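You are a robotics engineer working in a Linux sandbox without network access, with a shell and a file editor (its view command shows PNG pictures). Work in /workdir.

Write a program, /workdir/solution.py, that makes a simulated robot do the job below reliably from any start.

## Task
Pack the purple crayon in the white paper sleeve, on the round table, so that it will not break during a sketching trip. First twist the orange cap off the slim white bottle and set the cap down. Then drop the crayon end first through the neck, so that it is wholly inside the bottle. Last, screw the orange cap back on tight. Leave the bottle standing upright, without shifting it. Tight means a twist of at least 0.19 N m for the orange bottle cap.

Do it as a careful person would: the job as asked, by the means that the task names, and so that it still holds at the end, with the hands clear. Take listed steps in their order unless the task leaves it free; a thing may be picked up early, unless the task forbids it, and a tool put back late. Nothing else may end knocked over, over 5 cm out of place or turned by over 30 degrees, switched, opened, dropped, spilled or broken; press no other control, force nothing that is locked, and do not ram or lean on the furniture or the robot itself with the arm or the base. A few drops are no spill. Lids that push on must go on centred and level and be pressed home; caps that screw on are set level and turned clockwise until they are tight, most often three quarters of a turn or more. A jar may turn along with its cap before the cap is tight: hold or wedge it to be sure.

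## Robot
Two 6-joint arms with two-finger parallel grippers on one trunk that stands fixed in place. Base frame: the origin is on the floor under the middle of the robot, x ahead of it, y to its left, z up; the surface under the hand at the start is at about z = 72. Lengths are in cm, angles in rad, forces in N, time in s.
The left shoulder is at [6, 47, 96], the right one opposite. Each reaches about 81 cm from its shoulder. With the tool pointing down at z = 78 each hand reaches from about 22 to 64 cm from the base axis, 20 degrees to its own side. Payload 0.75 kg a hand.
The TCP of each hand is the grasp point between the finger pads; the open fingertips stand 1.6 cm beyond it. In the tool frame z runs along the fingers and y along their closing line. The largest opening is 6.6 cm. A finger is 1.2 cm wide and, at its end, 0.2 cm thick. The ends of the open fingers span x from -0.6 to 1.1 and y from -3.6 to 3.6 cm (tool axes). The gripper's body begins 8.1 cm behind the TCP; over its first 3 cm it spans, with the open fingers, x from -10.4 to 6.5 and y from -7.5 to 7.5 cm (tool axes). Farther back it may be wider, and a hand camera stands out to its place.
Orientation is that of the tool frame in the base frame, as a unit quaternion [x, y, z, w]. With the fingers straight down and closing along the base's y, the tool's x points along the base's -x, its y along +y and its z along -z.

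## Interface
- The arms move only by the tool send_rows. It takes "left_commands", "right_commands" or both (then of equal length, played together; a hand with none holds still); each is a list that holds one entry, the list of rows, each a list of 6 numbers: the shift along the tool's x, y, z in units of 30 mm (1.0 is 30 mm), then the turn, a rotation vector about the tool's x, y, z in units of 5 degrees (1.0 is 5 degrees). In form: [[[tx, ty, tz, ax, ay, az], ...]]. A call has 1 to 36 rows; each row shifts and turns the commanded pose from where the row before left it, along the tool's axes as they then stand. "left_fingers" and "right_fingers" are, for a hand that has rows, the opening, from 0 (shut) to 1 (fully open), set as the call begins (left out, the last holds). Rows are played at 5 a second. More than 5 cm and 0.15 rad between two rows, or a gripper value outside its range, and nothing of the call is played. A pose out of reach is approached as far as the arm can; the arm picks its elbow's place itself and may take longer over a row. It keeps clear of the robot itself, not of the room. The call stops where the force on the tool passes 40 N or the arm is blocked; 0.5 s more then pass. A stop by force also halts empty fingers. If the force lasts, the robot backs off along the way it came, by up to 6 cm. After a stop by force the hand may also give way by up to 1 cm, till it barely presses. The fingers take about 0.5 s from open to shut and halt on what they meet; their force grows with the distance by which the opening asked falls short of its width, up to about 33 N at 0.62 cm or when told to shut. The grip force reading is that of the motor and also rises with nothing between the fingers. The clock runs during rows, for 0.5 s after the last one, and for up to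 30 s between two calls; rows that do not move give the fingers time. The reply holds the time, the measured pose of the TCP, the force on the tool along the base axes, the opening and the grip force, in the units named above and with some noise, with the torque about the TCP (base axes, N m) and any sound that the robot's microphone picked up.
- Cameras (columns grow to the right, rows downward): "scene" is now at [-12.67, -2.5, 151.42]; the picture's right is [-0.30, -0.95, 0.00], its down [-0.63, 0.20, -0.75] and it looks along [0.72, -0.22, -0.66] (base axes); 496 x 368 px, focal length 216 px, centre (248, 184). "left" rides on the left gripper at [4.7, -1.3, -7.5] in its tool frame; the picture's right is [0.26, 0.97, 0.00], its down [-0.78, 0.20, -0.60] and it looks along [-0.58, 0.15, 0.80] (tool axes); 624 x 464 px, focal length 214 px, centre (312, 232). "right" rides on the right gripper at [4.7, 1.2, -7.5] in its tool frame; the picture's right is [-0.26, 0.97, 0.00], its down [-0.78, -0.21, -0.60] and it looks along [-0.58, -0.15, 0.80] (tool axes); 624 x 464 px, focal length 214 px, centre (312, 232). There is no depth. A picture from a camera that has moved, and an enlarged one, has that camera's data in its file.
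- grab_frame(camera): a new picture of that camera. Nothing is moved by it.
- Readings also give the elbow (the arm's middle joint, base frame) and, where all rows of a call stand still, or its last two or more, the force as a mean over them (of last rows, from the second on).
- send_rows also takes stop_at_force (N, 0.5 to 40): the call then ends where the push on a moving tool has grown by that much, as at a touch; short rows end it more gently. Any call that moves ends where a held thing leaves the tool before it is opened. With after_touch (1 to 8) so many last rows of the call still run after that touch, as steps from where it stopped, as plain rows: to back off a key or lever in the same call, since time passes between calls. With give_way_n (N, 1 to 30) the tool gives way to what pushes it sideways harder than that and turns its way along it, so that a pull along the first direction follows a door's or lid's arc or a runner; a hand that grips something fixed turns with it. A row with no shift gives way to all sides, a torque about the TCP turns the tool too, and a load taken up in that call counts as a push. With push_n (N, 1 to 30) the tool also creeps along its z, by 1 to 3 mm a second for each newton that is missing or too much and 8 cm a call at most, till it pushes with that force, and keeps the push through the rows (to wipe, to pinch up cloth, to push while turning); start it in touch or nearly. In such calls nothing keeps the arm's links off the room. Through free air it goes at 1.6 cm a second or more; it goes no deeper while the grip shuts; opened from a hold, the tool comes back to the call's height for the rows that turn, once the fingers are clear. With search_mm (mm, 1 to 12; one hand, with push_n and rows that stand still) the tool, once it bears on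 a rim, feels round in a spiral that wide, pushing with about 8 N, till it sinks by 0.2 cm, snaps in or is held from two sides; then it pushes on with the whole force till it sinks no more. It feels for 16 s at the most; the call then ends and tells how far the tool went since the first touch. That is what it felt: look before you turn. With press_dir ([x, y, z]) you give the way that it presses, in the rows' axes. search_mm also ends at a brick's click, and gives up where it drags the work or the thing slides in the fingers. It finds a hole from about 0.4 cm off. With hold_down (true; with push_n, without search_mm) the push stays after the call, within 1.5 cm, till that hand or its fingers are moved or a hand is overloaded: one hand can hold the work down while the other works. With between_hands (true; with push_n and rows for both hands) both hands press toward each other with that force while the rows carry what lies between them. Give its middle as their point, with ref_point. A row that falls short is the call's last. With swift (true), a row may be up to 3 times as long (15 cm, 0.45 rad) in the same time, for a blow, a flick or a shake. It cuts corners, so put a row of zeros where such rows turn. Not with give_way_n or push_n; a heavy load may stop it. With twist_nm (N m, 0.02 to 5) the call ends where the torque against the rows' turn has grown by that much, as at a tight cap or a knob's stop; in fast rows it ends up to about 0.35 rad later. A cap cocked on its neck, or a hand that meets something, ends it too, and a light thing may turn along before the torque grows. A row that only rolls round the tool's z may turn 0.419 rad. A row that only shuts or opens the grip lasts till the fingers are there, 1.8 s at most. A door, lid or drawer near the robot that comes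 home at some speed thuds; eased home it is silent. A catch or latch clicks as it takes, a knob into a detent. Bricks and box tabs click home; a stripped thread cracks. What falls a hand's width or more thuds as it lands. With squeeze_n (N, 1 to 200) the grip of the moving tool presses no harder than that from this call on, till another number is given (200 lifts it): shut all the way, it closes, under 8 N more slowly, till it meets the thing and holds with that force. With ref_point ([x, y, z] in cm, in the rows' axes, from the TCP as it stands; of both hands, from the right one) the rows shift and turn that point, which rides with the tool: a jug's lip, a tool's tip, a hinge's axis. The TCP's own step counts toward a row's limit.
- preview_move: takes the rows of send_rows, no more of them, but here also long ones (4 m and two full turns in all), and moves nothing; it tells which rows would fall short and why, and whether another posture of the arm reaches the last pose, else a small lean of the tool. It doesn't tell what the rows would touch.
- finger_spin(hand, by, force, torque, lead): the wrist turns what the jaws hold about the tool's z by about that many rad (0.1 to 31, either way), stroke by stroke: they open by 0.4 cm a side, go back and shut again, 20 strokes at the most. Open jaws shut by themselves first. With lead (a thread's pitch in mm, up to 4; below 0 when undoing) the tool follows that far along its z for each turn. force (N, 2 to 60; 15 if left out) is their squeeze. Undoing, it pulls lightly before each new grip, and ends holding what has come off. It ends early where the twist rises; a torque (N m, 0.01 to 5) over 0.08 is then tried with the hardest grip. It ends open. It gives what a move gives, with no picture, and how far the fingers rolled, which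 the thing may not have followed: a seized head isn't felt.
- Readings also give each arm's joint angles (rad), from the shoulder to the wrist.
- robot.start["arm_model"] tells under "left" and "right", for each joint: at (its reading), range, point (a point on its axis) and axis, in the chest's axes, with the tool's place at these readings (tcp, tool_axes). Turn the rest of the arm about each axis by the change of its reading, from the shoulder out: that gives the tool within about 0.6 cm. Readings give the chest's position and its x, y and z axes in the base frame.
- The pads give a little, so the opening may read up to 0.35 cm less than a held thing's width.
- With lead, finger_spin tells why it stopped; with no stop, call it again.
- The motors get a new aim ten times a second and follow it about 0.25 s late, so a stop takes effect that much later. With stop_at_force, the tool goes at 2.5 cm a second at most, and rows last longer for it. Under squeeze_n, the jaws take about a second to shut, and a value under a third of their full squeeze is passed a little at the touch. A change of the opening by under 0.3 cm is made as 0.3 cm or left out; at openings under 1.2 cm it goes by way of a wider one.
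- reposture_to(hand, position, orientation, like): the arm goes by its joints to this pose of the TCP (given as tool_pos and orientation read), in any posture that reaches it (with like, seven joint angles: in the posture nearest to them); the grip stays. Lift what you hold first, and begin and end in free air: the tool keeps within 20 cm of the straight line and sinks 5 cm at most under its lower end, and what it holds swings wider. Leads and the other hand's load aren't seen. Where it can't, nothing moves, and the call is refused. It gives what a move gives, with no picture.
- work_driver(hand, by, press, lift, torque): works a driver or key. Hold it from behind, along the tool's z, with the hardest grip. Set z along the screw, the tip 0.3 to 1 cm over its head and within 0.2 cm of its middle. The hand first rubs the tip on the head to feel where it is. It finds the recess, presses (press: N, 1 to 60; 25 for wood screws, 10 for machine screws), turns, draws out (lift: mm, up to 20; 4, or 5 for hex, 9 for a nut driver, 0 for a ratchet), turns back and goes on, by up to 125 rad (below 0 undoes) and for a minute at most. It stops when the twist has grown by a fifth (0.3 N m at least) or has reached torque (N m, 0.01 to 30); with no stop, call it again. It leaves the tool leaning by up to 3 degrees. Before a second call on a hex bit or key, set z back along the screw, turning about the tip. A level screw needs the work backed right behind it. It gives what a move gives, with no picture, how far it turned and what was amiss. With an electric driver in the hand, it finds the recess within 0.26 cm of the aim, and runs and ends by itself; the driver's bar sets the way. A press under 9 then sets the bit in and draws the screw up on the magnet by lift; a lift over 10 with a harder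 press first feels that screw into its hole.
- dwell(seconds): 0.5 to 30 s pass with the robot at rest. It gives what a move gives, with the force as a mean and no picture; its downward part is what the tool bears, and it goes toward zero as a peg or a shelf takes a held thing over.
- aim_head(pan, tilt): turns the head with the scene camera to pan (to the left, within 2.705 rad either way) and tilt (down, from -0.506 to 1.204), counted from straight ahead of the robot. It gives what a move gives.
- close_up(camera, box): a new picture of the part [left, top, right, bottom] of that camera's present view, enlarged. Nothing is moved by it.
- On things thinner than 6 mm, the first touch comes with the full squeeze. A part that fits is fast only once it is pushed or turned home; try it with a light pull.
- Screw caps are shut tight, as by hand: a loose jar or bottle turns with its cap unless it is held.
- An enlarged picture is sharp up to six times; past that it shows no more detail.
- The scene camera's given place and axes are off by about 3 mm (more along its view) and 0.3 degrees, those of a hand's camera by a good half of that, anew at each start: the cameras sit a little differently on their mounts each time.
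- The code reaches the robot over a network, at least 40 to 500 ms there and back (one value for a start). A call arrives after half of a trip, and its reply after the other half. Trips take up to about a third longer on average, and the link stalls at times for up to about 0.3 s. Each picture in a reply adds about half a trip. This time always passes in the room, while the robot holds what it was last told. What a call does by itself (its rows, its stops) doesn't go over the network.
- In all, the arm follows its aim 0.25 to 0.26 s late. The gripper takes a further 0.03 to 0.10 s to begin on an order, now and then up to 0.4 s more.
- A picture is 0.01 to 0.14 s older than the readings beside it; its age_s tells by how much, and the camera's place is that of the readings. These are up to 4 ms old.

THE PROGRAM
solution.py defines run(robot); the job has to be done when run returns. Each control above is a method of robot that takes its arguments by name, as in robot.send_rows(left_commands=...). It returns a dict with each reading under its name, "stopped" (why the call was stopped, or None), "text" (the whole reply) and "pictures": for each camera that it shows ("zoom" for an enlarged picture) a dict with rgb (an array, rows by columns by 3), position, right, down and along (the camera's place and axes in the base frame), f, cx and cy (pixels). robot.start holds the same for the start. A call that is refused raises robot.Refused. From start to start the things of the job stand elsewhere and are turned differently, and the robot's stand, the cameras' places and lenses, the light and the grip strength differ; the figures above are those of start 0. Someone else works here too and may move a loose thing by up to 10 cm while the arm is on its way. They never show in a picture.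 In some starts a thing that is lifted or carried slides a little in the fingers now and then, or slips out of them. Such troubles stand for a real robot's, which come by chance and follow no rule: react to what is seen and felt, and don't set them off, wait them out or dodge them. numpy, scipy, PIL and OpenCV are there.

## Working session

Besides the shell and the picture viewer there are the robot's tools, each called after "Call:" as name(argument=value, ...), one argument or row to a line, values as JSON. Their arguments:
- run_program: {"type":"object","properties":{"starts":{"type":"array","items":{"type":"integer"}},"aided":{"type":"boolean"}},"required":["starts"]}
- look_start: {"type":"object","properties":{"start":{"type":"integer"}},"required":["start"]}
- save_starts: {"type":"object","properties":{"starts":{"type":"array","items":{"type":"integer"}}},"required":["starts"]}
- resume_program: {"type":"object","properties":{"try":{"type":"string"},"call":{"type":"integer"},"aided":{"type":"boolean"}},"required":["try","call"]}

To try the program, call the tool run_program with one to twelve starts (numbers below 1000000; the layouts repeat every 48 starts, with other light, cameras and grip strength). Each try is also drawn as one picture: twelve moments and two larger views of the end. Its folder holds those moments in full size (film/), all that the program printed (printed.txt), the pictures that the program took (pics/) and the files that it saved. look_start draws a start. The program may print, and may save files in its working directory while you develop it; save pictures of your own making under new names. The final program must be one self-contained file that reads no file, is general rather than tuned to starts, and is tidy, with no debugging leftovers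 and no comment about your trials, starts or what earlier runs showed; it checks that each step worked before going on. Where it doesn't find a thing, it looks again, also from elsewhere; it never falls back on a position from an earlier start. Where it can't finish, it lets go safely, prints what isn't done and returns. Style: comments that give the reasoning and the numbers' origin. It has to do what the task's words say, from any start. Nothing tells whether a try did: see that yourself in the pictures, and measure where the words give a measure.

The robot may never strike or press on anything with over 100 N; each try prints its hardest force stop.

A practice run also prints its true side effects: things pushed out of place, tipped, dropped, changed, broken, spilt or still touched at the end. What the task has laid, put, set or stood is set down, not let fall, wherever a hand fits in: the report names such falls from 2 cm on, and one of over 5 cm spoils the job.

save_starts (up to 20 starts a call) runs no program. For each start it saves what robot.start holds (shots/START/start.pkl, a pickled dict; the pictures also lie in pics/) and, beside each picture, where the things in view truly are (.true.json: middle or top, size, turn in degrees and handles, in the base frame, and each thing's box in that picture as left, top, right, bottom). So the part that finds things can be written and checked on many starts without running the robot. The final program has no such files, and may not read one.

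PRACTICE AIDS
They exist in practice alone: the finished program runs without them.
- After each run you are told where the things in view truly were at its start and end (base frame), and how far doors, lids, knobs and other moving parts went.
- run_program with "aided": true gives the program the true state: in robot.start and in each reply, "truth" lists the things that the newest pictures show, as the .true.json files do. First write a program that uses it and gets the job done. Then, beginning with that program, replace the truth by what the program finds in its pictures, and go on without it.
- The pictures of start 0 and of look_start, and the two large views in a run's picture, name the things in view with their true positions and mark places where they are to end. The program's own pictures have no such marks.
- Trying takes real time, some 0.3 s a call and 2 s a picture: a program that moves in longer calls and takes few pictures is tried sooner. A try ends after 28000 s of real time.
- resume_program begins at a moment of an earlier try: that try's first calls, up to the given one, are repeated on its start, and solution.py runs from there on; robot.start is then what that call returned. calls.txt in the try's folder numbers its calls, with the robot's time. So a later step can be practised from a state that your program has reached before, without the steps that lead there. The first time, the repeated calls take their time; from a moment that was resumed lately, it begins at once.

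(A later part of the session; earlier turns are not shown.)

```bash
cd /workdir && cat src/e_job.py; cat dev/harness.py dev/e12.py mk.sh
```

```text
Grasp = namedtuple("Grasp", "cost arm place axes hull tilt end")

STROKE = 2.8
PITCH = 0.3
ON_CAP = CAP_SEAT + 1.9
HOLD_HEIGHT, HOLD_PITCH = 9.3, 8


def spread(points, foot):
    """The least distance from these points to the bottle that stands there."""
    return np.hypot(np.maximum(norm(points[:, :2] - foot[:2], axis=1) - 1.55, 0),
                    np.maximum(points[:, 2] - TABLE - 16, 0)).min()


def span(arm, places):
    return norm(places[..., :2] - arm.shoulder[:2], axis=-1)


class Job:
    def __init__(self, robot):
        self.link = Link(robot)
        self.scene = Scene(self.link)
        self.arms = [Arm(self.link, "left"), Arm(self.link, "right")]
        self.shape = CAPPED
        self.foot = self.home = None
        self.touched = False
        self.crayon = self.cap = None
        self.packed = False

    # --- getting about

    def other(self, arm):
        return self.arms[arm is self.arms[0]]

    def clearance(self, arm, place, axes):
        """The hand's distance from the table, the bottle and the other hand."""
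        points, other = arm.hull(place, axes), self.other(arm)
        return min(points[:, 2].min() - TABLE, np.inf if self.foot is None else spread(points, self.foot),
                   cdist(points[::2], other.hull(*other.pose)[::2]).min() - 1)

    def travel(self, arm, goal):
        """Swing to these joints, by way of raised and drawn-in poses where the hand would pass too near."""
        def raised(q, lift):
            place, axes = arm.forward(q)
            higher = arm.nearest(place + lift * (UP - 0.6 * arm.outward(place)), axes, q, 0.05)
            return [higher] if lift and place[2] < TABLE + 30 and higher is not None else []

        start = arm.joints
        needed = min(4, *[0.8 * self.clearance(arm, *arm.forward(q)) for q in (start, goal)])
        for lifts in sorted(product((0, 6, 12, 18), repeat=2), key=sum):
            stops = [start, *raised(start, lifts[0]), *raised(goal, lifts[1]), goal]
            if all(self.clearance(arm, *arm.forward(q)) >= needed
                   for a, b in zip(stops, stops[1:]) for q in np.linspace(a, b, 25)):
                print('  travel', arm.hand, goal.round(2), 'lift', lifts)  # dbg
                for q in stops[1:]:
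                    arm.swing(q)
                return
        raise Trouble(f"the {arm.hand} arm has no free way")

    def go(self, arm, place, axes, like=None):
        q = arm.nearest(place, axes, arm.joints if like is None else like)
        if q is None:
            raise Trouble(f"the {arm.hand} arm cannot reach {np.round(place, 1)}")
        self.travel(arm, q)

    def park(self, arm):
        """Put down what the hand has, back away from it and go out of the head camera's sight."""
        if arm.rest and arm.read("grip_width") > 0.3:
            self.set_down(arm)
        arm.rest, arm.load = None, []
        if arm.read("grip_width") < OPEN - 0.3:
            arm.open()
        place, axes = arm.pose
        if place[2] < TABLE + 20:
            arm.line(place + 8 * (UP if axes[2, 2] < -0.7 else -axes[:, 2]))
        side = np.array([24, np.sign(arm.shoulder[1]) * 38, 104])
        if norm(place - side) > 6:
            self.go(arm, side, arm.pitched(side, 90), HOME)

    def clear(self):
        for arm in sorted(self.arms, key=lambda arm: arm.pose[1][2, 2]):   # the steeper hand is the upper one
            self.park(arm)

    def set_down(self, arm):
        place, axes = arm.rest
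        if arm.pose[0][2] > place[2] + 5:
            self.go(arm, place + 5 * UP, axes)
        arm.line(place + UP, axes)
        arm.lower(place, axes)
        arm.line(arm.pose[0], free=False)
        arm.rest = None
        arm.open()

    # --- finding things

    def find_bottle(self):
        """Find the bottle anew, with the cap or without; tell how far it is from where it was."""
        seen = None
        if self.foot is not None:
            view = self.scene.zoom([self.foot + 6 * UP])
            for shape in (CAPPED, UNCAPPED):
                seen = locate(view, shape, self.foot, 11 if shape is CAPPED else 3)
                if seen:
                    break
        if not seen:
            shape = self.shape
            seen = self.scene.find(shape, self.foot)
        if not seen:
            raise Trouble("the bottle is not to be seen standing on the table")
        moved = np.zeros(3) if self.foot is None else seen.base - self.foot
        if self.home is None:
            self.home = seen.base
        elif not self.touched and norm(moved) > 1:
            self.home = self.home + moved   # someone else has put it there, so there it belongs
        self.shape, self.foot, self.touched = shape, seen.base, False
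        return norm(moved)

    def viewpoint(self, arm, target, back, side, height, roll):
        """Joints that aim the hand's camera at the target from as near to that place as the arm gets."""
        out = arm.outward(target)
        for back in np.arange(back, back + 40, 1.5):
            eye = target - back * out + side * np.cross(UP, out) + height * UP
            axes = frame(target - eye, -out - UP) @ about_z(roll) @ about_y(0.3)
            place = eye - axes @ arm.lens[0]
            q = arm.nearest(place, axes, HOME, 0.1)
            if q is not None and arm.chain.slack(place, axes) > 3.5 and self.clearance(arm, place, axes) > 4:
                return q
        return None

    def sight(self, arm):
        """Let the arm learn from a look at the bottle."""
        new = len(arm.sightings) < 2
        view = arm.look(rings(self.foot, UP, [(0, 1.5), (16, 1.5)], 8), 0.16 if new else 0.08)
        seen = fit(view, *snap(view, self.foot, UP, self.shape, 0.16 if new else 0.1, hidden=arm.hides),
                   self.shape, hidden=arm.hides)
        miss = None  # dbg
        if seen and seen.share.min() > 0.4 and seen.share.mean() > 0.6:
            miss = arm.learn(view, seen, self.foot)
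        print('  sight', arm.hand, seen and ((seen.base + 10 * seen.axis - self.foot - 10 * UP).round(2), np.degrees(seen.axis[:2]).round(1), seen.share.round(2)), miss and round(miss, 1), np.degrees(arm.errors[:6]).round(1), arm.errors[6:9].round(2))  # dbg

    def calibrate(self, arm):
        """Look at the bottle from several sides till the arm's joint zeros are known."""
        for _ in range(3):
            if len(arm.sightings) >= 4:
                return
            for view in [(10, 0, 23, 0), (12, 10, 22, 0), (6, 0, 22, 1.5), (6, 0, 22, -1.5), (12, -10, 22, 0),
                         (20, 0, 15, 0)]:
                q = self.viewpoint(arm, self.foot + 8 * UP, *view)
                if q is not None:
                    self.travel(arm, q)
                    self.sight(arm)
            self.park(arm)
            if self.find_bottle() > 0.4:
                arm.sightings, arm.errors = [], np.zeros(12)
        if len(arm.sightings) < 4:
            raise Trouble(f"the {arm.hand} camera does not make out the bottle")

    def find(self, parts, last, name):
        """Find a thing on the table with the head's camera, else from above with those of the hands."""
        seen = self.scene.find(parts, last)
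        behind = self.foot + 7 * unit((self.foot - self.scene.whole.eye) * [1, 1, 0])
        for arm, roll in product(sorted(self.arms, key=lambda arm: span(arm, behind)), (1.5, -1.5)):
            if seen:
                return seen
            self.calibrate(arm)
            q = self.viewpoint(arm, behind, 5, 0, 35, roll)
            if q is not None:
                self.travel(arm, q)
                seen = locate(arm.look([behind], 0.5), parts, behind, 25, hidden=arm.hides)
                self.park(arm)
        if not seen:
            raise Trouble(f"the {name} is not to be seen")
        return seen

    # --- the bottle

    def hold(self, arm, pitch):
        """Take the bottle's body from the side."""
        self.calibrate(arm)
        for _ in range(3):
            place = self.foot + HOLD_HEIGHT * UP
            axes = arm.pitched(place, pitch)
            self.go(arm, place - 9 * axes[:, 2], axes, 0 * HOME)
            if self.find_bottle() < 0.8:
                break
        else:
            raise Trouble("the bottle does not stay in its place")
        self.touched = True
        arm.settle(place - 4 * axes[:, 2], axes, 0.3, 2)
        arm.line(place, axes, 1.0)
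        arm.grip(30, 3.0)
        arm.nudge(-0.4 * UP)
        state(arm, 'hold'); tr(self.link, 1)  # dbg

    def carry(self, goal):
        """Move the bottle just clear of the table."""
        arm = min(self.arms, key=lambda arm: max(span(arm, self.foot), span(arm, goal)))

        def bent(pitch):
            """How far the wrist keeps from straight, where it could not steer, and from its stop."""
            ends = [arm.nearest(p, arm.pitched(p, pitch), 0 * HOME, 0.15) for foot in (self.foot, goal)
                    for p in (foot + HOLD_HEIGHT * UP, foot + (HOLD_HEIGHT + 3) * UP - 8 * arm.outward(foot))]
            return min(-1 if q is None else min(-q[4], 0.6) for q in ends)

        pitch = max((25, 15, 35, 5, 45), key=bent)
        self.hold(arm, pitch)
        arm.rest = place, axes = arm.pose
        way = goal - self.foot
        for _ in range(3):
            arm.line(place + 1.5 * UP, step=0.7, free=False)
            place, axes = place + way, bend(arm.outward(place), arm.outward(place + way)) @ axes
            arm.line(place + 1.5 * UP, axes, 1.0, free=False)
            arm.check_grip(3.0)
            arm.rest, self.foot = (place, axes), goal
            arm.lower(place, axes)
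            seen = self.scene.find_near(self.shape, goal, 3)
            state(arm, 'carried'); tr(self.link)  # dbg
            if not seen or norm(seen.base - goal) < (0.3 if goal is self.home else 1.0):
                break
            (place, axes), way = arm.pose, goal - seen.base
        arm.line(arm.pose[0], free=False)
        arm.rest = None
        self.park(arm)
        self.find_bottle()

    def grasps(self, crayon):
        """The ways in which a hand can take the crayon so that it can then hold it upright."""
        middle = crayon.base + crayon.axis * CRAYON_LENGTH / 2
        for arm, end, tilt, lean, offset in product(self.arms, (1, -1), (30, 22, 14, 6), (0, 5, -5, 10, -10), (1, 0, 2)):
            lead, a = end * crayon.axis, np.radians(tilt)
            axes = turn(lead * np.radians(lean)) @ frame(lead * np.sin(a) - UP * np.cos(a), lead)
            place = middle - offset * lead - (TIP + 0.6 * np.tan(a) - CRAYON_RADIUS / np.cos(a)) * axes[:, 2]
            low = arm.nearest(place, axes, HOME, 0.1)
            high = None if low is None else arm.nearest(place + 8 * UP, axes, low, 0.07)
            if high is not None and min(abs(low[4]), abs(high[4])) > 0.3 and np.abs(high - low).max() < 0.9 \
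                    and arm.chain.slack(place - UP, axes) > 0.7:
                cost = abs(lean) / 5 + abs(tilt - 24) / 16 + abs(offset - 1) / 2 + (end < 0) / 3
                points = arm.hull(place, axes)
                yield Grasp(cost + self.scene.crowded(points) / 4, arm, place, axes, points, tilt, end)

    def roles(self, foot):
        """The nearer hand turns the cap, the other holds the bottle."""
        return sorted(self.arms, key=lambda arm: span(arm, foot))

    def workable(self, foot, grasps, spare):
        """Whether both hands reach a bottle there and one can get at the crayon, with that much (cm) to spare."""
        turner, holder = self.roles(foot)
        top = foot + (ON_CAP + 2.6) * UP
        side = foot + HOLD_HEIGHT * UP + (0.3 + spare) * holder.outward(foot)
        return (turner.chain.slack(top, turner.pitched(top, 90)) > 1.5 + spare
                and holder.postures(side, holder.pitched(side, HOLD_PITCH))
                and (self.packed or any(spread(grasp.hull, foot) > 2.2 + spare for grasp in grasps)))

    def prepare(self):
        """Clear the hands, find the things and see that the bottle stands where it can be worked on."""
        self.clear()
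        self.find_bottle()
        for _ in range(3):
            self.scene.survey()
            grasps = []
            if not self.packed:
                self.crayon = self.find(CRAYON, self.crayon and self.crayon.base, "crayon")
                grasps = sorted(self.grasps(self.crayon), key=lambda grasp: grasp.cost)
            if not self.workable(self.foot, grasps, 0):
                places = np.insert(self.foot[:2] + np.mgrid[-25:25, -25:25].reshape(2, -1).T, 2, TABLE, axis=1)
                far = norm(places - self.foot, axis=1)
                free = self.scene.room_at(places) > np.minimum(4, far - 3.5)
                goal = next((p for p in places[free][np.argsort(far[free])] if self.workable(p, grasps, 1.5)), None)
                if goal is None:
                    break
                self.carry(goal)
            elif all(len(arm.sightings) >= 4 for arm in self.arms):
                return grasps
            for arm in self.roles(self.foot):
                self.calibrate(arm)
        raise Trouble("the bottle is not where both hands reach it")

    # --- the cap

    def see(self, arm, parts, base, axis, reach=0.6, hidden=None):
        """Measure a thing with the hand's camera near where it should be."""
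        view = arm.look(np.vstack([rings(base, axis, profile, 8) for profile, _ in parts]))
        seen = fit(view, base, axis, parts, reach, hidden=hidden or arm.hides)
        print('  see', len(parts), seen and ((seen.base - base).round(2), np.degrees(seen.axis - axis).round(1), seen.share.round(2)))  # dbg
        if not seen or seen.share[0] < 0.4:
            raise Trouble(f"the {arm.hand} camera does not find the thing where it should be")
        return seen

    def grip_cap(self, arm, roll):
        """Take the cap on the held bottle from above, with the wrist's axis on that of the bottle."""
        base, axis = self.foot, UP
        place = base + (ON_CAP + 5.5) * UP - 2.5 * arm.outward(base)
        self.go(arm, place, arm.over(place, UP, roll), HOME)
        for height in (ON_CAP + 1, ON_CAP):
            base, axis = self.see(arm, CAPPED, base, axis, 1.0 if height > ON_CAP else 0.4)[:2]
            place = base + height * axis
            arm.settle(place, arm.over(place, axis, roll), 0.15 if height == ON_CAP else 0.4)
        arm.grip(30, 3.1)
        state(arm, 'cap'); tr(self.link)  # dbg
        return base, axis

    def cap_spot(self, turner, holder):
        """A pose in which the turner sets the cap on bare cloth, toward the table's middle."""
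        places = np.insert(self.foot[:2] + np.mgrid[-24:25:1.5, -24:25:1.5].reshape(2, -1).T, 2, TABLE, axis=1)
        cost = 0.15 * norm(places - self.scene.centre, axis=1) + 0.1 * norm(places - self.foot, axis=1)
        cost -= np.minimum(self.scene.room_at(places), 7) + 10 * (span(turner, places) < 54)
        if self.crayon:
            middle = self.crayon.base + self.crayon.axis * CRAYON_LENGTH / 2
            cost -= 0.5 * np.minimum(norm(places - middle, axis=1), 18)
        held = self.foot + HOLD_HEIGHT * UP
        holding = holder.hull(held, holder.pitched(held, HOLD_PITCH))
        for place in places[np.argsort(cost)] + (ON_CAP - CAP_SEAT) * UP:
            if 30 < span(turner, place) < 54:
                axes = turner.over(place, UP, -STROKE)
                points = turner.hull(place, axes)
                if spread(points, self.foot) > 4 and cdist(points, holding).min() > 5 and self.scene.crowded(points) < 4:
                    return place, axes
        raise Trouble("there is no bare place for the cap")

    def regrip(self, arm, roll):
        """Let go of the cap, turn the wrist to this angle and take the cap again."""
        arm.open(4.5)
        arm.roll(roll - arm.joints[5], 0.4)
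        arm.grip(30, 3.1)

    def uncap(self):
        self.prepare()
        if self.shape is UNCAPPED:
            return
        turner, holder = self.roles(self.foot)
        spot = self.cap_spot(turner, holder)
        self.hold(holder, HOLD_PITCH)
        base, axis = self.grip_cap(turner, STROKE)
        turner.nudge(-axis)
        for _ in range(3):
            turner.roll(-0.2, 0.07)
        turner.nudge(axis)
        state(turner, 'broke'); tr(self.link, 1)  # dbg
        turner.roll(0.6 - 2 * STROKE, 0.25, rise=0.8 * PITCH)
        self.regrip(turner, 0)
        turner.roll(-STROKE, 0.25, rise=0.4 * PITCH)
        state(turner, 'undone'); tr(self.link, 1)  # dbg
        place, axes = turner.pose
        turner.line(place + 1.2 * axis, axes, 0.4, free=False)
        state(turner, 'lifted'); state(holder); tr(self.link, 1)  # dbg
        turner.rest = spot
        turner.line(place + 2.6 * axis, axes, 0.7, free=False)
        turner.line(place + 6 * axis - 3 * turner.outward(place), axes, free=False)
        turner.check_grip(3.1)
        self.set_down(turner)
        self.cap = spot[0] * [1, 1, 0] + TABLE * UP
        self.clear()
        self.find_bottle()
        tr(self.link)  # dbg
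        if self.shape is not UNCAPPED:
            raise Trouble("the cap is still on the bottle")

    def seat_cap(self, arm):
        """Pick the cap up and set it on the neck."""
        cap = self.find(LOOSE_CAP, self.cap, "cap")
        holder = self.other(arm)
        self.hold(holder, HOLD_PITCH)
        base, axis = cap.base, UP
        self.go(arm, base + 8 * UP, arm.over(base + 8 * UP, UP, -STROKE), HOME)
        for height in (3.0, ON_CAP - CAP_SEAT):
            seen = locate(arm.look([base], 0.35), LOOSE_CAP, base, 3, 0.4, arm.hides)
            if not seen:
                raise Trouble("the cap is not where it was")
            base = seen.base
            arm.settle(base + height * UP, arm.over(base + height * UP, UP, -STROKE), 0.15 if height < 3 else 0.4)
        arm.grip(30, 3.1)
        state(arm, 'cap picked'); tr(self.link, 1)  # dbg
        arm.rest = place, axes = arm.pose
        arm.load = [axes.T @ (base - place)]
        arm.line(place + 6 * UP, free=False)
        place = self.foot + (RIM + 3.5 + ON_CAP - CAP_SEAT) * UP - 2 * arm.outward(self.foot)
        self.go(arm, place, arm.over(place, UP, -STROKE))
        base, axis, level = self.foot, UP, np.array([0, 0, -1.0])

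        def hidden(view, points):
            sight = points[:, None] + np.linspace(0, 1, 120)[:, None] * (view.eye - points)[:, None] - cap.base
            height = sight @ cap.axis
            inside = (np.abs(height - 1.2) < 1.3) & (np.sum(sight ** 2, -1) - height ** 2 < 1.65 ** 2)
            return inside.any(1) | arm.hides(view, points)

        for attempt in range(8):
            arm.check_grip(3.1)
            place, axes = arm.pose
            view = arm.look(np.vstack([rings(base, axis, [(0, 1.5)], 8), rings(place + axes @ arm.load[0], UP, CAP, 8)]))
            cap = fit(view, place + axes @ arm.load[0], axes @ level, LOOSE_CAP, 0.4, (0.3, 0.3, 0.02), arm.hides)
            body = fit(view, base, axis, UNCAPPED, 0.6, (0.5, 0.2, 0.03), hidden)
            if not cap or not body or cap.share[0] < 0.4 or body.share[0] < 0.4:
                raise Trouble("the camera does not show cap and bottle")
            arm.load, level = [axes.T @ (cap.base - place)], axes.T @ cap.axis
            base, axis = body.base, body.axis
            off = cap.base - base
            height, off = off @ axis, off - (off @ axis) * axis
            print('  seat', attempt, arm.load[0].round(2), np.degrees(level[:2]).round(1), 'off', off.round(2), round(height, 2), base.round(2), np.degrees(axis[:2]).round(1), cap.share.round(2), body.share.round(2)); tr(self.link)  # dbg
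            if norm(off) > 0.1 or height > RIM + 1.4:
                axes = arm.over(base + (ON_CAP + 2.4) * axis, axis, -STROKE)
                arm.line(base + (RIM + 0.8) * axis - axes @ arm.load[0], axes, 1.0)
                continue
            arm.line(place - off - (height - CAP_SEAT + 0.2) * axis, axes, 0.4, free=False)
            sunk = height + (arm.pose[0] - place) @ axis
            state(arm, 'seated %.2f' % sunk); tr(self.link, 1)  # dbg
            if sunk < RIM - 0.7:
                arm.rest, arm.load = None, []
                return
            arm.line(place, axes, 0.7, free=False)
        raise Trouble("the cap does not go over the neck")

    def recap(self):
        self.prepare()
        turner, holder = self.roles(self.foot)
        if self.shape is UNCAPPED:
            self.seat_cap(turner)
        else:
            self.hold(holder, HOLD_PITCH)
            self.grip_cap(turner, -STROKE)
        turned, twist = 0, 0
        while twist < 0.33:
            if turned > 15:
                raise Trouble("the cap does not get tight")
            if turner.joints[5] > STROKE - 0.2:
                self.regrip(turner, -STROKE)
            step = 0.3 if twist < 0.13 else 0.08
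            turner.roll(step, 0.1, rise=-step * PITCH / 2 / np.pi)
            turned, twist = turned + step, turner.read("moment")[2]
            print('   turn %.2f twist %.2f z %.2f' % (turned, twist, turner.pose[0][2]), turner.read('contact_force'))  # dbg
        tr(self.link, 1)  # dbg
        turner.roll(-0.05, 0.1)
        self.clear()
        self.find_bottle()
        tr(self.link)  # dbg
        if self.shape is not CAPPED:
            raise Trouble("the cap is not on the bottle")

    # --- the crayon

    def pick_crayon(self, grasp):
        arm, crayon, place, axes = grasp.arm, self.crayon, grasp.place, grasp.axes
        self.go(arm, place + 8 * UP, axes, HOME)
        for height in (3.0, 1.0):
            middle = crayon.base + crayon.axis * CRAYON_LENGTH / 2
            view = arm.look([crayon.base, crayon.base + crayon.axis * CRAYON_LENGTH], 0.15)
            seen = locate(view, CRAYON, middle, 6, 0.4, arm.hides)
            if not seen or norm(seen.base - crayon.base) > 2 or angle(seen.axis, crayon.axis) > 8:
                raise Trouble("the crayon is not where it was")
            spin = bend(crayon.axis, seen.axis)
            crayon, place, axes = seen, seen.base + spin @ (place - crayon.base), spin @ axes
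            if height == 1.0:
                arm.open(2.4)
            arm.settle(place + height * UP, axes, 0.3)
        arm.lower(place, axes)
        arm.grip(10, 2 * CRAYON_RADIUS)
        state(arm, 'crayon'); tr(self.link, 1)  # dbg
        arm.rest = place, axes = arm.pose
        arm.load = [axes.T @ (crayon.base + s * crayon.axis - place) * [1, 0, 1] for s in (0, CRAYON_LENGTH)]
        arm.line(place + 8 * UP, step=1.0, free=False)
        self.measure_crayon(arm)

    def measure_crayon(self, arm):
        arm.check_grip(2 * CRAYON_RADIUS)
        place, axes = arm.pose
        butt, tip = place + arm.load @ axes.T
        view = arm.look([butt, tip], 0.15)
        seen = fit(view, butt, unit(tip - butt), CRAYON, 0.5, (0.5, 0.5, 0.1), arm.hides)
        arm.load = [axes.T @ (seen.base + s * seen.axis - place) for s in (0, CRAYON_LENGTH)]
        print('  in hand', np.round(arm.load, 2).tolist(), seen.share.round(2), (seen.base + 4.6 * seen.axis).round(2), arm.read('grip_width')); tr(self.link)  # dbg

    def upright(self, arm, grasp, yaw, goal):
        """The tool's pose that has the crayon hang straight down with its lower end at the goal."""
        upper, lower = arm.load[::grasp.end]
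        axes = about_z(np.radians(yaw)) @ arm.pitched(goal, grasp.tilt)
        axes = bend(axes @ (lower - upper), -UP) @ axes
        return goal - axes @ lower, axes

    def pack(self):
        grasps = [grasp for grasp in self.prepare() if spread(grasp.hull, self.foot) > 2.2]
        grasp = min(grasps, key=lambda grasp: grasp.cost - 0.5 * min(spread(grasp.hull, self.foot), 5))
        arm = grasp.arm
        print('grasp', arm.hand, grasp.cost, grasp.tilt, grasp.end, spread(grasp.hull, self.foot))  # dbg
        self.pick_crayon(grasp)
        mouth, back = self.foot + RIM * UP, -arm.outward(self.foot)

        def steers(yaw):
            poses = [self.upright(arm, grasp, yaw, mouth + way) for way in (2 * UP + 8 * back, UP, -3 * UP)]
            joints = [arm.nearest(*pose, 0 * HOME, 0.1) for pose in poses]
            return min(-1 if q is None else min(abs(q[4]), 0.35, q[2] - 0.3) for q in joints)

        yaw = max((0, 15, -15, 25, -25), key=steers)
        self.go(arm, *self.upright(arm, grasp, yaw, mouth + 2 * UP + 8 * back), 0 * HOME)
        self.link('grab_frame', camera=arm.hand)  # dbg
        self.measure_crayon(arm)
        self.find_bottle()
        mouth = self.foot + RIM * UP
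        arm.settle(*self.upright(arm, grasp, yaw, mouth + 1.2 * UP))
        self.link('grab_frame', camera=arm.hand)  # dbg
        self.measure_crayon(arm)
        self.scene.zoom([mouth]); tr(self.link)  # dbg
        self.touched = True
        arm.line(*self.upright(arm, grasp, yaw, mouth - 3 * UP), 0.7)
        self.link('grab_frame', camera=arm.hand); self.scene.zoom([mouth]); tr(self.link)  # dbg
        arm.rest = None
        arm.open(3)
        self.scene.zoom([mouth]); tr(self.link)  # dbg
        self.packed = True
        self.clear()
        self.find_bottle()
        turner = self.roles(self.foot)[0]  # dbg
        self.travel(turner, self.viewpoint(turner, mouth, 0.01, 0, 14, 0)); turner.look([mouth], 0.15); tr(self.link)  # dbg


import pickle as _pk, time as _tm
np.set_printoptions(suppress=True, precision=2, linewidth=200)
class Rec:
    def __init__(s, robot):
        s._r = robot; s.start = robot.start; s.Refused = robot.Refused; s.log = [('start','',{},dict(robot.start))]; s.notes = []
    def __getattr__(s, name):
        f = getattr(s._r, name)
        def g(**k):
            r = f(**k)
            s.log.append((name, '', k, {a: (b if a != 'pictures' else {c: dict(d) for c, d in b.items()}) for a, b in r.items()}))
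            extra = [l for l in r['text'].split('\n') if not l.startswith(('left_', 'right_', 'chest', 'head', 'time')) and 'joints allow' not in l and 'of its own' not in l and name!='grab_frame']
            if extra or r.get('stopped'): print('  #%d %s' % (len(s.log) - 1, name), r.get('stopped'), extra)
            return r
        return g
    def save(s):
        _pk.dump(s.log, open('log.pkl', 'wb')); _pk.dump(s.notes, open('notes.pkl', 'wb'))
def _note(s, *a): s.robot.notes.append((len(s.robot.log) - 1,) + a)
Link.note = _note
def truth(r): return {x['name']: x for x in r['truth']}
def state(arm, tag=''):
    print('#%d' % (len(arm.link.robot.log) - 1), tag, arm.hand, 't', arm.link.now['time_s'], 'pos', arm.pose[0], 'F', arm.read('contact_force'), 'M', arm.read('moment'), 'w', arm.read('grip_width'), arm.read('grip_force'), 'q', arm.read('joint angles'))
def restore(robot, run, n):
    log = _pk.load(open('/workdir/runs/%s/log.pkl' % run, 'rb'))[:n + 1]
    now = robot.start; robot.start = log[0][3]; robot.log = log
    link = Link(robot); arms = {h: Arm(link, h) for h in ('left', 'right')}
    for name, _, k, r in log[1:]:
        link.now.update({a: b for a, b in r.items() if b is not None})
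        if name == 'reposture_to': arms[k['hand']].aim = np.array(k['position']), Rotation.from_quat(k['orientation']).as_matrix()
        if name == 'send_rows':
            for h, a in arms.items():
                for row in k.get(h + '_commands', [[]])[0]:
                    p, R = a.aim; a.aim = p + R @ np.array(row[:3]) * 3, R @ turn(np.radians(np.array(row[3:]) * 5))
    link.now.update({a: b for a, b in now.items() if b is not None})
    return link, arms['left'], arms['right']
def tr(link, fresh=0):
    if 'truth' not in link.now: return
    if fresh: link('grab_frame', camera='scene')
    T = truth(link.now)
    print('   truth', [(k[:6], T[k]['centre'], T[k]['yaw'], T[k]['tilt']) for k in ('empty varnish bottle', 'orange bottle cap', 'crayon') if k in T])
import builtins as _bi
_dbg = open('dbg.txt', 'w') if __name__ != 'builtins' else None
def print(*a, **k):
    _bi.print(*[str(x).replace('array', '').replace('np.float64', '') for x in a], **k, file=_dbg, flush=True)

def run(robot):
    robot=Rec(robot)
    try:
        job=Job(robot)
        print('== uncap'); job.uncap()
        print('== pack'); job.pack()
        print('== recap'); job.recap()
    except Trouble as t: print('TROUBLE',t)
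    finally: robot.save()
cat src/a_head.py src/b_vision.py src/c_arm.py src/d_room.py src/e_job.py dev/harness.py dev/$1.py > solution.py; python -m py_compile solution.py
```

```bash
cd /workdir && ls runs | tail -5; ls runs/021_start13 runs/021_start13/pics | head -120; cat runs/021_start13/dbg.txt | cut -c1-260; cat runs/021_start13/printed.txt
```

```text
019_start26
020_start17
020_start26
021_start13
021_start26
runs/021_start13:
calls.txt
dbg.txt
film
film.png
log.pkl
notes.pkl
pics
printed.txt
solution.py

runs/021_start13/pics:
000_left.json
000_left.png
000_right.json
000_right.png
000_scene.json
000_scene.png
003_zoom.json
003_zoom.png
004_zoom.json
004_zoom.png
006_scene.json
006_scene.png
007_zoom.json
007_zoom.png
008_zoom.json
008_zoom.png
011_zoom.json
011_zoom.png
013_zoom.json
013_zoom.png
016_zoom.json
016_zoom.png
018_zoom.json
018_zoom.png
021_zoom.json
021_zoom.png
023_zoom.json
023_zoom.png
027_zoom.json
027_zoom.png
030_zoom.json
030_zoom.png
032_zoom.json
032_zoom.png
035_zoom.json
035_zoom.png
037_zoom.json
037_zoom.png
040_zoom.json
040_zoom.png
042_zoom.json
042_zoom.png
046_zoom.json
046_zoom.png
047_scene.json
047_scene.png
048_zoom.json
048_zoom.png
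052_zoom.json
052_zoom.png
058_scene.json
058_scene.png
060_zoom.json
060_zoom.png
063_zoom.json
063_zoom.png
073_scene.json
073_scene.png
081_scene.json
081_scene.png
083_scene.json
083_scene.png
103_zoom.json
103_zoom.png
104_zoom.json
104_zoom.png
105_scene.json
105_scene.png
106_zoom.json
106_zoom.png
108_zoom.json
108_zoom.png
110_zoom.json
110_zoom.png
118_scene.json
118_scene.png
120_zoom.json
120_zoom.png
131_left.json
131_left.png
132_zoom.json
132_zoom.png
133_zoom.json
133_zoom.png
136_left.json
136_left.png
137_zoom.json
137_zoom.png
138_zoom.json
138_zoom.png
140_left.json
140_left.png
141_zoom.json
141_zoom.png
143_zoom.json
143_zoom.png
149_zoom.json
149_zoom.png
151_zoom.json
151_zoom.png
154_zoom.json
154_zoom.png
155_scene.json
155_scene.png
156_zoom.json
156_zoom.png
159_zoom.json
159_zoom.png
== uncap
  travel right [ 0.46 -0.52  2.13  0.    1.54  0.  ] lift (0, 0)
  travel left [-0.46 -0.52  2.13  0.    1.54  0.  ] lift (0, 0)
    locate 2 (([ 41.61, -10.81,  72.  ]), ([1., 1.]))
    locate 3 (([44.5 ,  4.35, 72.42]), ([0.8 , 0.97, 1.  ]))
  travel right [ 0.76  0.31  1.49  0.    1.23 -0.03] lift (0, 0)
  sight right (([-0.25,  0.08, -0.06]), ([ 1.3, -1.1]), ([1., 1.])) 0.1 [ 0.7  0.  -0.1 -1.6 -0.1 -0.7] [-0.01  0.02 -0.  ]
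  travel right [ 1.07  0.26  1.59 -0.36  1.24  0.67] lift (0, 0)
  sight right (([ 0.16, -0.15,  0.09]), ([-0.5, -0.1]), ([1., 1.])) 0.4 [ 0.6  0.1 -0.1 -1.4 -0.5 -1.7] [ 0.06 -0.   -0.1 ]
  travel right [0.59 0.29 1.66 0.42 1.06 1.12] lift (0, 0)
  sight right (([0.06, 0.04, 0.01]), ([ 0. , -0.4]), ([0.82, 0.62])) 0.8 [ 0.7  0.1 -0.  -1.5 -0.5 -1.5] [ 0.07  0.   -0.17]
  travel right [ 0.96  0.35  1.53 -0.36  1.11 -1.1 ] lift (0, 0)
  sight right (([ 0.01, -0.06, -0.01]), ([-0.1, -0. ]), ([0.84, 0.61])) 0.2 [ 0.7  0.2 -0.1 -1.5 -0.4 -1.6] [ 0.07 -0.03 -0.18]
  travel right [ 0.45  0.31  1.54  0.42  1.26 -0.67] lift (0, 0)
  sight right (([-0.05,  0.01,  0.02]), ([-0. , -0.4]), ([1., 1.])) 1.2 [ 0.7  0.2 -0.1 -1.5 -0.5 -1.5] [ 0.07 -0.02 -0.24]
  travel right [ 0.73 -0.08  2.31  0.13  0.29 -0.11] lift (0, 0)
  sight right (([-0.14, -0.11, -0.  ]), ([-0.2, -0.2]), ([1.  , 0.98])) 0.6 [ 0.7  0.3 -0.1 -1.5 -0.4 -1.5] [ 0.06 -0.02 -0.22]
  travel right [ 0.45 -0.53  2.13  0.03  1.55  0.03] lift (0, 0)
    locate 2 (([ 41.62, -10.81,  72.  ]), ([1., 1.]))
  travel left [-0.99  0.64  0.94 -0.01  1.25  0.03] lift (0, 0)
  sight left (([ 0.3 ,  0.58, -0.15]), ([-1.2, -1.6]), ([1.  , 0.99])) 0.3 [ 0.3 -0.1  0.3 -1.7 -0.8 -0.7] [0.04 0.01 0.  ]
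  travel left [-0.74  0.63  1.02 -0.4   1.27  0.57] lift (0, 0)
  sight left (([-0.13,  0.  , -0.22]), ([ 0.6, -0.4]), ([1., 1.])) 0.4 [ 0.7 -0.1  0.3 -2.3 -0.9  1.3] [ 0.05  0.01 -0.03]
  travel left [-1.18  0.68  1.01  0.46  1.08  1.11] lift (0, 0)
  sight left (([0.22, 0.02, 0.04]), ([ 0., -0.]), ([0.81, 0.81])) 0.3 [ 0.7 -0.3  0.8 -2.3 -1.2  1.2] [-0.03  0.02 -0.09]
  travel left [-0.88  0.76  0.87 -0.34  1.22 -1.23] lift (0, 0)
  sight left (([ 0.06, -0.06,  0.01]), ([ 0.3, -0.2]), ([0.79, 0.69])) 0.5 [ 0.7 -0.5  1.1 -2.3 -1.4  1.3] [-0.03  0.08 -0.06]
  travel left [-1.26  0.67  0.93  0.44  1.34 -0.51] lift (0, 0)
  sight left (([ 0.04, -0.03,  0.06]), ([-0.1, -0.1]), ([1.  , 0.98])) 0.4 [ 0.7 -0.5  1.2 -2.3 -1.5  1.3] [-0.02  0.08 -0.07]
  travel left [-1.    0.42  1.59  0.    0.51  0.03] lift (0, 0)
  sight left (([-0.12,  0.12, -0.07]), ([-0.1,  0. ]), ([1.  , 0.98])) 0.6 [ 0.7 -0.3  0.9 -2.3 -1.3  1.3] [-0.02  0.08 -0.07]
  travel left [-0.48 -0.52  2.11  0.04  1.56 -0.02] lift (0, 0)
    locate 2 (([ 41.62, -10.81,  72.  ]), ([1., 1.]))
    locate 3 (([44.5 ,  4.36, 72.42]), ([0.89, 0.97, 1.  ]))
  travel left [-1.03  0.82  1.85  0.04 -0.95 -0.02] lift (0, 0)
    locate 2 (([ 41.62, -10.81,  72.  ]), ([1., 1.]))
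    settle left [-0.09 -0.04 -0.23] [ 0.21 -0.01 -0.11]
#46 hold left t 71.4 pos [ 41.53 -10.76  81.27] F [-4.7, 7.1, 4.6] M [0.23, 0.2, 0.01] w 2.74 32.2 q [1.031, 1.018, 0.0, 1.41, -0.038, -0.703, 0.024]
   truth [('empty ', [41.5, -10.9, 79.5], -142.0, 0), ('orange', [41.4, -10.9, 86.6], -142.0, 0), ('crayon', [48.8, 3.0, 72.4], -17.0, 0)]
  travel right [0.78 0.47 1.33 0.03 1.34 2.8 ] lift (0, 0)
  see 2 (([ 0.  , -0.07,  0.13]), ([-0.1, -0.2, -0. ]), ([0.94, 0.52]))
    settle right [0.11 0.07 0.08] [ 0.03 -0.2  -0.  ]
  see 2 (([ 0.09, -0.09, -0.01]), ([-0.2,  0.1, -0. ]), ([0.91, 0.64]))
    settle right [0.02 0.02 0.24] [ 0.11  0.07 -0.15]
#53 cap right t 82.9 pos [ 41.69 -10.88  87.68] F [-3.9, -3.8, 0.4] M [0.39, -0.1, 0.01] w 2.93 32.7 q [0.78, 0.606, 0.0, 1.286, 0.023, 1.243, 2.803]
   truth [('empty ', [41.5, -10.9, 79.7], -142.0, 0), ('orange', [41.5, -10.9, 86.8], -142.0, 0), ('crayon', [48.8, 3.0, 72.4], -17.0, 0)]
#58 broke right t 90.8 pos [ 41.63 -10.79  87.58] F [-9.1, -7.9, 0.9] M [0.36, -0.34, -0.06] w 2.93 33.2 q [0.78, 0.604, 0.0, 1.293, 0.03, 1.232, 2.208]
   truth [('empty ', [41.6, -10.9, 79.5], -142.0, 1), ('orange', [41.5, -10.9, 86.7], -108.0, 1), ('crayon', [48.8, 3.0, 72.4], -17.0, 0)]
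#64 undone right t 107.0 pos [ 41.59 -10.97  87.85] F [-0.6, 0.5, 0.5] M [-0.08, -0.06, 0.0] w 2.96 32.3 q [0.782, 0.6, 0.0, 1.288, 0.023, 1.248, -2.796]
   truth [('empty ', [41.6, -10.9, 79.5], -142.0, 1), ('orange', [41.5, -10.9, 86.9], -19.0, 1), ('crayon', [48.8, 3.0, 72.4], -17.0, 0)]
#66 lifted right t 110.0 pos [ 41.54 -11.04  88.56] F [1.0, -0.2, -4.0] M [0.12, -0.22, 0.06] w 2.96 33.0 q [0.782, 0.595, 0.0, 1.276, 0.021, 1.272, -2.794]
#66  left t 110.0 pos [ 41.58 -10.85  81.28] F [-1.1, -0.3, 0.1] M [0.04, 0.0, -0.04] w 2.72 31.8 q [1.031, 1.021, 0.0, 1.403, -0.04, -0.707, 0.024]
   truth [('empty ', [41.6, -10.9, 79.5], -142.0, 1), ('orange', [41.5, -11.0, 87.6], -19.0, 1), ('crayon', [48.8, 3.0, 72.4], -17.0, 0)]
  travel right [ 0.5   0.7   1.43  0.03  1.02 -2.8 ] lift (0, 12)
    lower 0.5 [0.16 0.07 0.19] [-10.2, -4.6, 9.3]
    lower 1.0 [0.41 0.17 0.18] [-1.2, -1.6, 12.3]
  travel right [ 0.45 -0.53  2.13  0.03  1.55  0.03] lift (0, 0)
  travel left [-0.48 -0.52  2.11  0.04  1.56 -0.02] lift (0, 0)
    locate 2 (([ 41.71, -10.92,  72.  ]), ([0., 1.]))
    locate 2 (([ 41.72, -10.92,  72.  ]), ([1.  , 0.94]))
   truth [('empty ', [41.6, -10.9, 79.5], -142.0, 0), ('orange', [49.5, -22.6, 73.2], -42.0, 0), ('crayon', [48.8, 3.0, 72.4], -17.0, 0)]
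== pack
    locate 2 (([ 41.71, -10.9 ,  72.  ]), ([0., 1.]))
    locate 2 (([ 41.71, -10.9 ,  72.  ]), ([1. , 0.7]))
    locate 3 (([44.5 ,  4.36, 72.42]), ([0.89, 0.97, 1.  ]))
grasp left 0.17626953 22 1 6.3485335836299255
  travel left [-0.89  0.83  1.13  0.31  0.89  2.4 ] lift (0, 0)
    locate 3 (([44.46,  4.3 , 72.35]), ([1.  , 0.96, 1.  ]))
    settle left [0.1  0.1  0.25] [-0.24 -0.1   0.15]
    locate 3 (([44.45,  4.27, 72.32]), ([1.  , 0.96, 1.  ]))
    settle left [-0.1  -0.    0.03] [0.1  0.05 0.19]
    lower 0.5 [ 0.11 -0.2   0.09] [-12.5, 15.7, 3.2]
    lower 1.0 [ 0.1  -0.26 -0.14] [-3.1, 0.7, 7.3]
#95 crayon left t 161.6 pos [47.67  2.97 73.52] F [-0.6, 1.6, 3.0] M [-0.28, -0.03, -0.07] w 0.7 17.4 q [0.892, 0.99, 0.0, 1.122, -0.365, 0.721, -2.328]
   truth [('empty ', [41.6, -10.9, 79.5], -142.0, 0), ('orange', [49.5, -22.6, 73.2], -42.0, 0), ('crayon', [48.7, 2.7, 72.4], -17.0, 17)]
  in hand [[-3.66, 0.02, -0.35], [4.82, 0.01, 3.22]] [0.97 0.91 0.  ] [48.52  2.67 80.17] 0.7
   truth [('empty ', [41.6, -10.9, 79.5], -142.0, 0), ('orange', [49.5, -22.6, 73.2], -42.0, 0), ('crayon', [48.5, 2.7, 80.2], -17.0, 17)]
  travel left [-1.22  0.48  1.71 -1.31 -0.57  1.01] lift (6, 6)
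   refused [-1.07  0.46  1.56 -0.58  0.16  1.8 ] [-1.24  0.27  1.81 -1.48 -0.57  1.2 ]
   refused [-1.07  0.46  1.56 -0.58  0.16  1.8 ] [-1.15  0.37  1.68 -1.03 -0.2   1.5 ]
  in hand [[-3.78, -0.06, -0.22], [4.58, -0.04, 3.62]] [0.85 0.32 0.  ] [37.43 -4.18 94.25] 0.7
   truth [('empty ', [41.6, -10.9, 79.5], -142.0, 0), ('orange', [49.5, -22.6, 73.2], -42.0, 0), ('crayon', [37.3, -4.3, 94.3], -52.0, 91)]
    locate 2 (([ 41.71, -10.9 ,  72.  ]), ([0., 1.]))
    locate 2 (([ 41.71, -10.9 ,  72.  ]), ([1.  , 0.67]))
    settle left [0.08 0.04 0.02] [ 0.12  0.36 -0.06]
  in hand [[-3.77, -0.07, -0.2], [4.61, -0.03, 3.59]] [0.86 0.16 0.  ] [ 41.77 -10.85  92.79] 0.7
   truth [('empty ', [41.6, -10.9, 79.5], -142.0, 0), ('orange', [49.5, -22.6, 73.2], -42.0, 0), ('crayon', [41.6, -10.8, 92.9], 162.0, 89)]
   truth [('empty ', [41.6, -10.9, 79.5], -142.0, 0), ('orange', [49.5, -22.6, 73.2], -42.0, 0), ('crayon', [41.6, -10.9, 92.9], 163.0, 89)]
   truth [('empty ', [41.6, -10.9, 79.5], -142.0, 0), ('orange', [49.5, -22.6, 73.2], -42.0, 0), ('crayon', [41.5, -10.8, 88.6], 176.0, 89)]
  #116 send_rows None ['heard: thud']
   truth [('empty ', [41.6, -10.9, 79.5], -142.0, 0), ('orange', [49.5, -22.6, 73.2], -42.0, 0), ('crayon', [41.5, -10.9, 77.0], -7.0, 99)]
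  travel left [-0.48 -0.52  2.11  0.04  1.56 -0.02] lift (0, 0)
    locate 2 (([ 41.71, -10.91,  72.  ]), ([0., 1.]))
    locate 2 (([ 41.72, -10.91,  72.  ]), ([1. , 0.8]))
  travel right [0.75 0.56 1.16 0.03 1.42 0.  ] lift (0, 0)
   truth [('empty ', [41.6, -10.9, 79.5], -142.0, 0), ('orange', [49.5, -22.6, 73.2], -42.0, 0), ('crayon', [41.5, -10.9, 77.0], -7.0, 99)]
== recap
  travel right [ 0.45 -0.53  2.13  0.03  1.55  0.03] lift (0, 0)
    locate 2 (([ 41.71, -10.9 ,  72.  ]), ([0., 1.]))
    locate 2 (([ 41.71, -10.9 ,  72.  ]), ([1.  , 0.89]))
    locate 1 (([ 49.52, -22.61,  72.  ]), ([1.]))
  travel left [-1.03  0.82  1.85  0.04 -0.94 -0.02] lift (0, 0)
    locate 2 (([ 41.71, -10.9 ,  72.  ]), ([0., 1.]))
    locate 2 (([ 41.72, -10.91,  72.  ]), ([1.  , 0.94]))
    settle left [-0.12  0.02  0.16] [ 0.04 -0.17 -0.06]
#135 hold left t 220.0 pos [ 41.79 -10.97  81.56] F [-4.5, 6.6, 5.7] M [0.36, 0.28, 0.09] w 2.7 33.3 q [1.028, 1.018, 0.0, 1.396, -0.052, -0.691, 0.031]
   truth [('empty ', [41.6, -11.0, 79.6], -142.0, 0), ('orange', [49.5, -22.6, 73.2], -42.0, 0), ('crayon', [41.6, -10.9, 77.1], -16.0, 99)]
  travel right [ 0.5   0.7   1.4   0.03  1.05 -2.8 ] lift (0, 0)
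    locate 1 (([ 49.54, -22.59,  72.  ]), ([1.]))
    settle right [ 0.07 -0.07  0.36] [ 0.07 -0.16  0.09]
    locate 1 (([ 49.51, -22.57,  72.  ]), ([0.85]))
    settle right [ 0.13  0.03 -0.2 ] [ 0.03 -0.1   0.16]
#142 cap picked right t 231.3 pos [ 49.69 -22.58  73.71] F [1.7, 0.2, 0.4] M [0.1, -0.37, 0.04] w 2.93 32.8 q [0.499, 0.824, 0.0, 1.396, 0.023, 0.923, -2.798]
   truth [('empty ', [41.7, -11.0, 79.7], -142.0, 0), ('orange', [49.5, -22.6, 73.3], -42.0, 1), ('crayon', [41.7, -10.9, 77.1], -17.0, 99)]
  travel right [ 0.78  0.5   1.31  0.03  1.34 -2.8 ] lift (0, 12)
  seat 0 [-0.09 -0.06  1.81] [ 0.1 -0.2] off [-1.8  -1.58  0.  ] 19.21 [ 41.86 -11.06  72.13] [-0.2  0.3] [1.] [0.67 0.43]
   truth [('empty ', [41.7, -11.0, 79.6], -142.0, 0), ('orange', [39.9, -12.5, 92.5], -25.0, 0), ('crayon', [41.7, -10.9, 77.1], -17.0, 99)]
  seat 1 [-0.19 -0.05  1.7 ] [ 0.1 -0.4] off [-0.19 -0.07  0.  ] 15.77 [ 41.85 -11.06  72.11] [-0.1  0.3] [0.99] [0.84 0.  ]
   truth [('empty ', [41.7, -11.0, 79.6], -142.0, 0), ('orange', [41.5, -11.0, 89.1], -24.0, 0), ('crayon', [41.7, -10.9, 77.1], -17.0, 99)]
  seat 2 [-0.15 -0.01  1.7 ] [ 0.2 -0.4] off [-0.04 -0.03  0.  ] 15.86 [ 41.86 -11.06  72.1 ] [-0.1  0.3] [1.] [0.84 0.  ]
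   truth [('empty ', [41.7, -11.0, 79.6], -142.0, 0), ('orange', [41.7, -11.0, 89.1], -24.0, 1), ('crayon', [41.7, -10.9, 77.1], -16.0, 99)]
#152 seated 13.64 right t 246.3 pos [ 42.09 -10.83  87.44] F [-9.0, -7.7, -0.4] M [0.13, -0.24, 0.03] w 2.92 33.7 q [0.777, 0.627, 0.0, 1.258, 0.021, 1.258, -2.803]
   truth [('empty ', [41.8, -10.9, 79.5], -143.0, 0), ('orange', [41.8, -10.8, 86.9], -24.0, 0), ('crayon', [41.9, -11.0, 77.0], -35.0, 101)]
   turn 0.30 twist 0.03 z 87.44 [2.4, 0.8, 0.8]
   turn 0.60 twist 0.04 z 87.42 [-2.8, -4.1, -0.6]
   turn 0.90 twist 0.10 z 87.38 [7.6, 7.6, 4.4]
   turn 1.20 twist 0.13 z 87.32 [14.0, 12.7, 9.1]
   turn 1.28 twist 0.04 z 87.32 [2.2, 1.1, 2.4]
   turn 1.58 twist 0.13 z 87.33 [-0.7, -2.2, 1.2]
   turn 1.66 twist 0.09 z 87.31 [2.6, 3.4, 3.3]
   turn 1.96 twist 0.07 z 87.30 [6.3, 5.4, 3.5]
   turn 2.26 twist 0.13 z 87.28 [6.0, 5.2, 4.6]
   turn 2.34 twist 0.10 z 87.26 [7.3, 6.0, 3.2]
   turn 2.64 twist 0.10 z 87.25 [-6.0, -5.7, -1.2]
   turn 2.94 twist 0.06 z 87.24 [5.3, 3.5, 2.1]
   turn 3.24 twist 0.09 z 87.24 [-1.9, -2.0, 1.3]
   turn 3.54 twist 0.05 z 87.22 [-0.4, -0.2, 1.3]
   turn 3.84 twist 0.05 z 87.21 [-0.6, -0.5, 0.1]
   turn 4.14 twist 0.05 z 87.21 [-5.3, -3.8, -1.1]
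   turn 4.44 twist 0.16 z 87.22 [-2.0, -1.3, 2.1]
   turn 4.52 twist 0.27 z 87.20 [9.5, 10.6, 3.6]
   turn 4.60 twist 0.29 z 87.19 [0.3, 0.5, -1.7]
   turn 4.68 twist 0.26 z 87.20 [-6.3, -4.6, -2.9]
   turn 4.76 twist 0.37 z 87.20 [5.3, 6.3, 2.8]
   truth [('empty ', [41.7, -10.8, 79.6], -150.0, 0), ('orange', [41.7, -10.8, 86.7], 65.0, 0), ('crayon', [41.8, -10.9, 77.0], -42.0, 101)]
  travel right [ 0.45 -0.53  2.13  0.03  1.55  0.03] lift (0, 0)
  travel left [-0.48 -0.52  2.11  0.04  1.56 -0.02] lift (0, 0)
    locate 2 (([ 41.63, -10.79,  72.  ]), ([1., 1.]))
   truth [('empty ', [41.5, -10.8, 79.5], -153.0, 0), ('orange', [41.5, -10.8, 86.6], 62.0, 0), ('crayon', [41.5, -11.0, 76.9], -37.0, 101)]
```

```bash
cd /workdir && cat dev/vis.py mont.py; cat shots/13/pics/*scene.true.json | head -150; nproc
```

```text
import sys,pickle,numpy as np,cv2
sys.path.insert(0,'/workdir')
from mont import mont
np.set_printoptions(suppress=True,precision=3,linewidth=200)
def load(*names):
    g={}
    exec(compile(''.join(open(f'/workdir/src/{n}.py').read() for n in names),'src','exec'),g); return g
def draw(view,r,txt=''):
    im=np.ascontiguousarray(view.rgb[:,:,::-1].astype(np.uint8))
    if r is not None:
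        uv,n,off,w,good=r.dbg[:5]
        for u,nn,o,ww,g in zip(uv,n,off,w,good):
            cv2.circle(im,tuple(((u+(nn*o if g else 0))*16).astype(int)),16,(0,255,0) if g else (0,0,255),-1,cv2.LINE_AA,4)
    cv2.putText(im,txt,(3,14),0,0.5,(0,255,255),1)
    return im
def pics(run):
    return [(tag,c,p,r) for name,tag,k,r in pickle.load(open(f'/workdir/runs/{run}/log.pkl','rb')) for c,p in r.get('pictures',{}).items()]

class R0:
    Refused=RuntimeError
def replay(run,g):
    log=pickle.load(open(f'/workdir/runs/{run}/log.pkl','rb'))
    rb=R0(); rb.start=log[0][3]; link=g['Link'](rb); arms={h:g['Arm'](link,h) for h in ('left','right')}
    def it():
        for i,(name,_,k,r) in enumerate(log[1:],1):
            link.now.update({a:c for a,c in r.items() if c is not None})
            yield i,name,k,r
    return link,arms,{t['name']:t for t in rb.start.get('truth',[])},it()
import sys,cv2,numpy as np
def mont(ims,cols,out='/workdir/m.png',w=624,h=464):
    r=[]
    for im in ims:
        s=min(w/im.shape[1],h/im.shape[0]); t=cv2.resize(im,None,fx=s,fy=s,interpolation=cv2.INTER_AREA if s<1 else cv2.INTER_CUBIC)
        c=np.zeros((h,w,3),np.uint8); c[:t.shape[0],:t.shape[1]]=t[:h,:w]; r.append(c)
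    while len(r)%cols: r.append(np.zeros((h,w,3),np.uint8))
    cv2.imwrite(out,np.vstack([np.hstack(r[i:i+cols]) for i in range(0,len(r),cols)]))
if __name__=='__main__':
    ims=[]
    for f in sys.argv[2:]:
        im=cv2.imread(f); cv2.putText(im,f.split('/')[-1],(3,14),0,0.5,(0,255,255),1); ims.append(im)
    mont(ims,int(sys.argv[1]))
{"time_s": 0.0, "things": [{"name": "empty varnish bottle", "centre": [41.5, -10.8, 79.5], "size": [3.0, 3.0, 15.0], "yaw": -142.0, "tilt": 0, "foot_top_z": [72.0, 87.0], "box": [231, 205, 240, 226]}, {"name": "crayon", "centre": [48.8, 3.0, 72.4], "size": [9.2, 0.8, 0.8], "yaw": -17.0, "tilt": 0, "foot_top_z": [72.0, 72.8], "box": [198, 208, 204, 225]}, {"name": "orange bottle cap", "centre": [41.5, -10.8, 86.6], "size": [3.1, 3.1, 2.4], "yaw": -142.0, "tilt": 0, "foot_top_z": [85.4, 87.8], "box": [230, 196, 239, 206]}]}2
```

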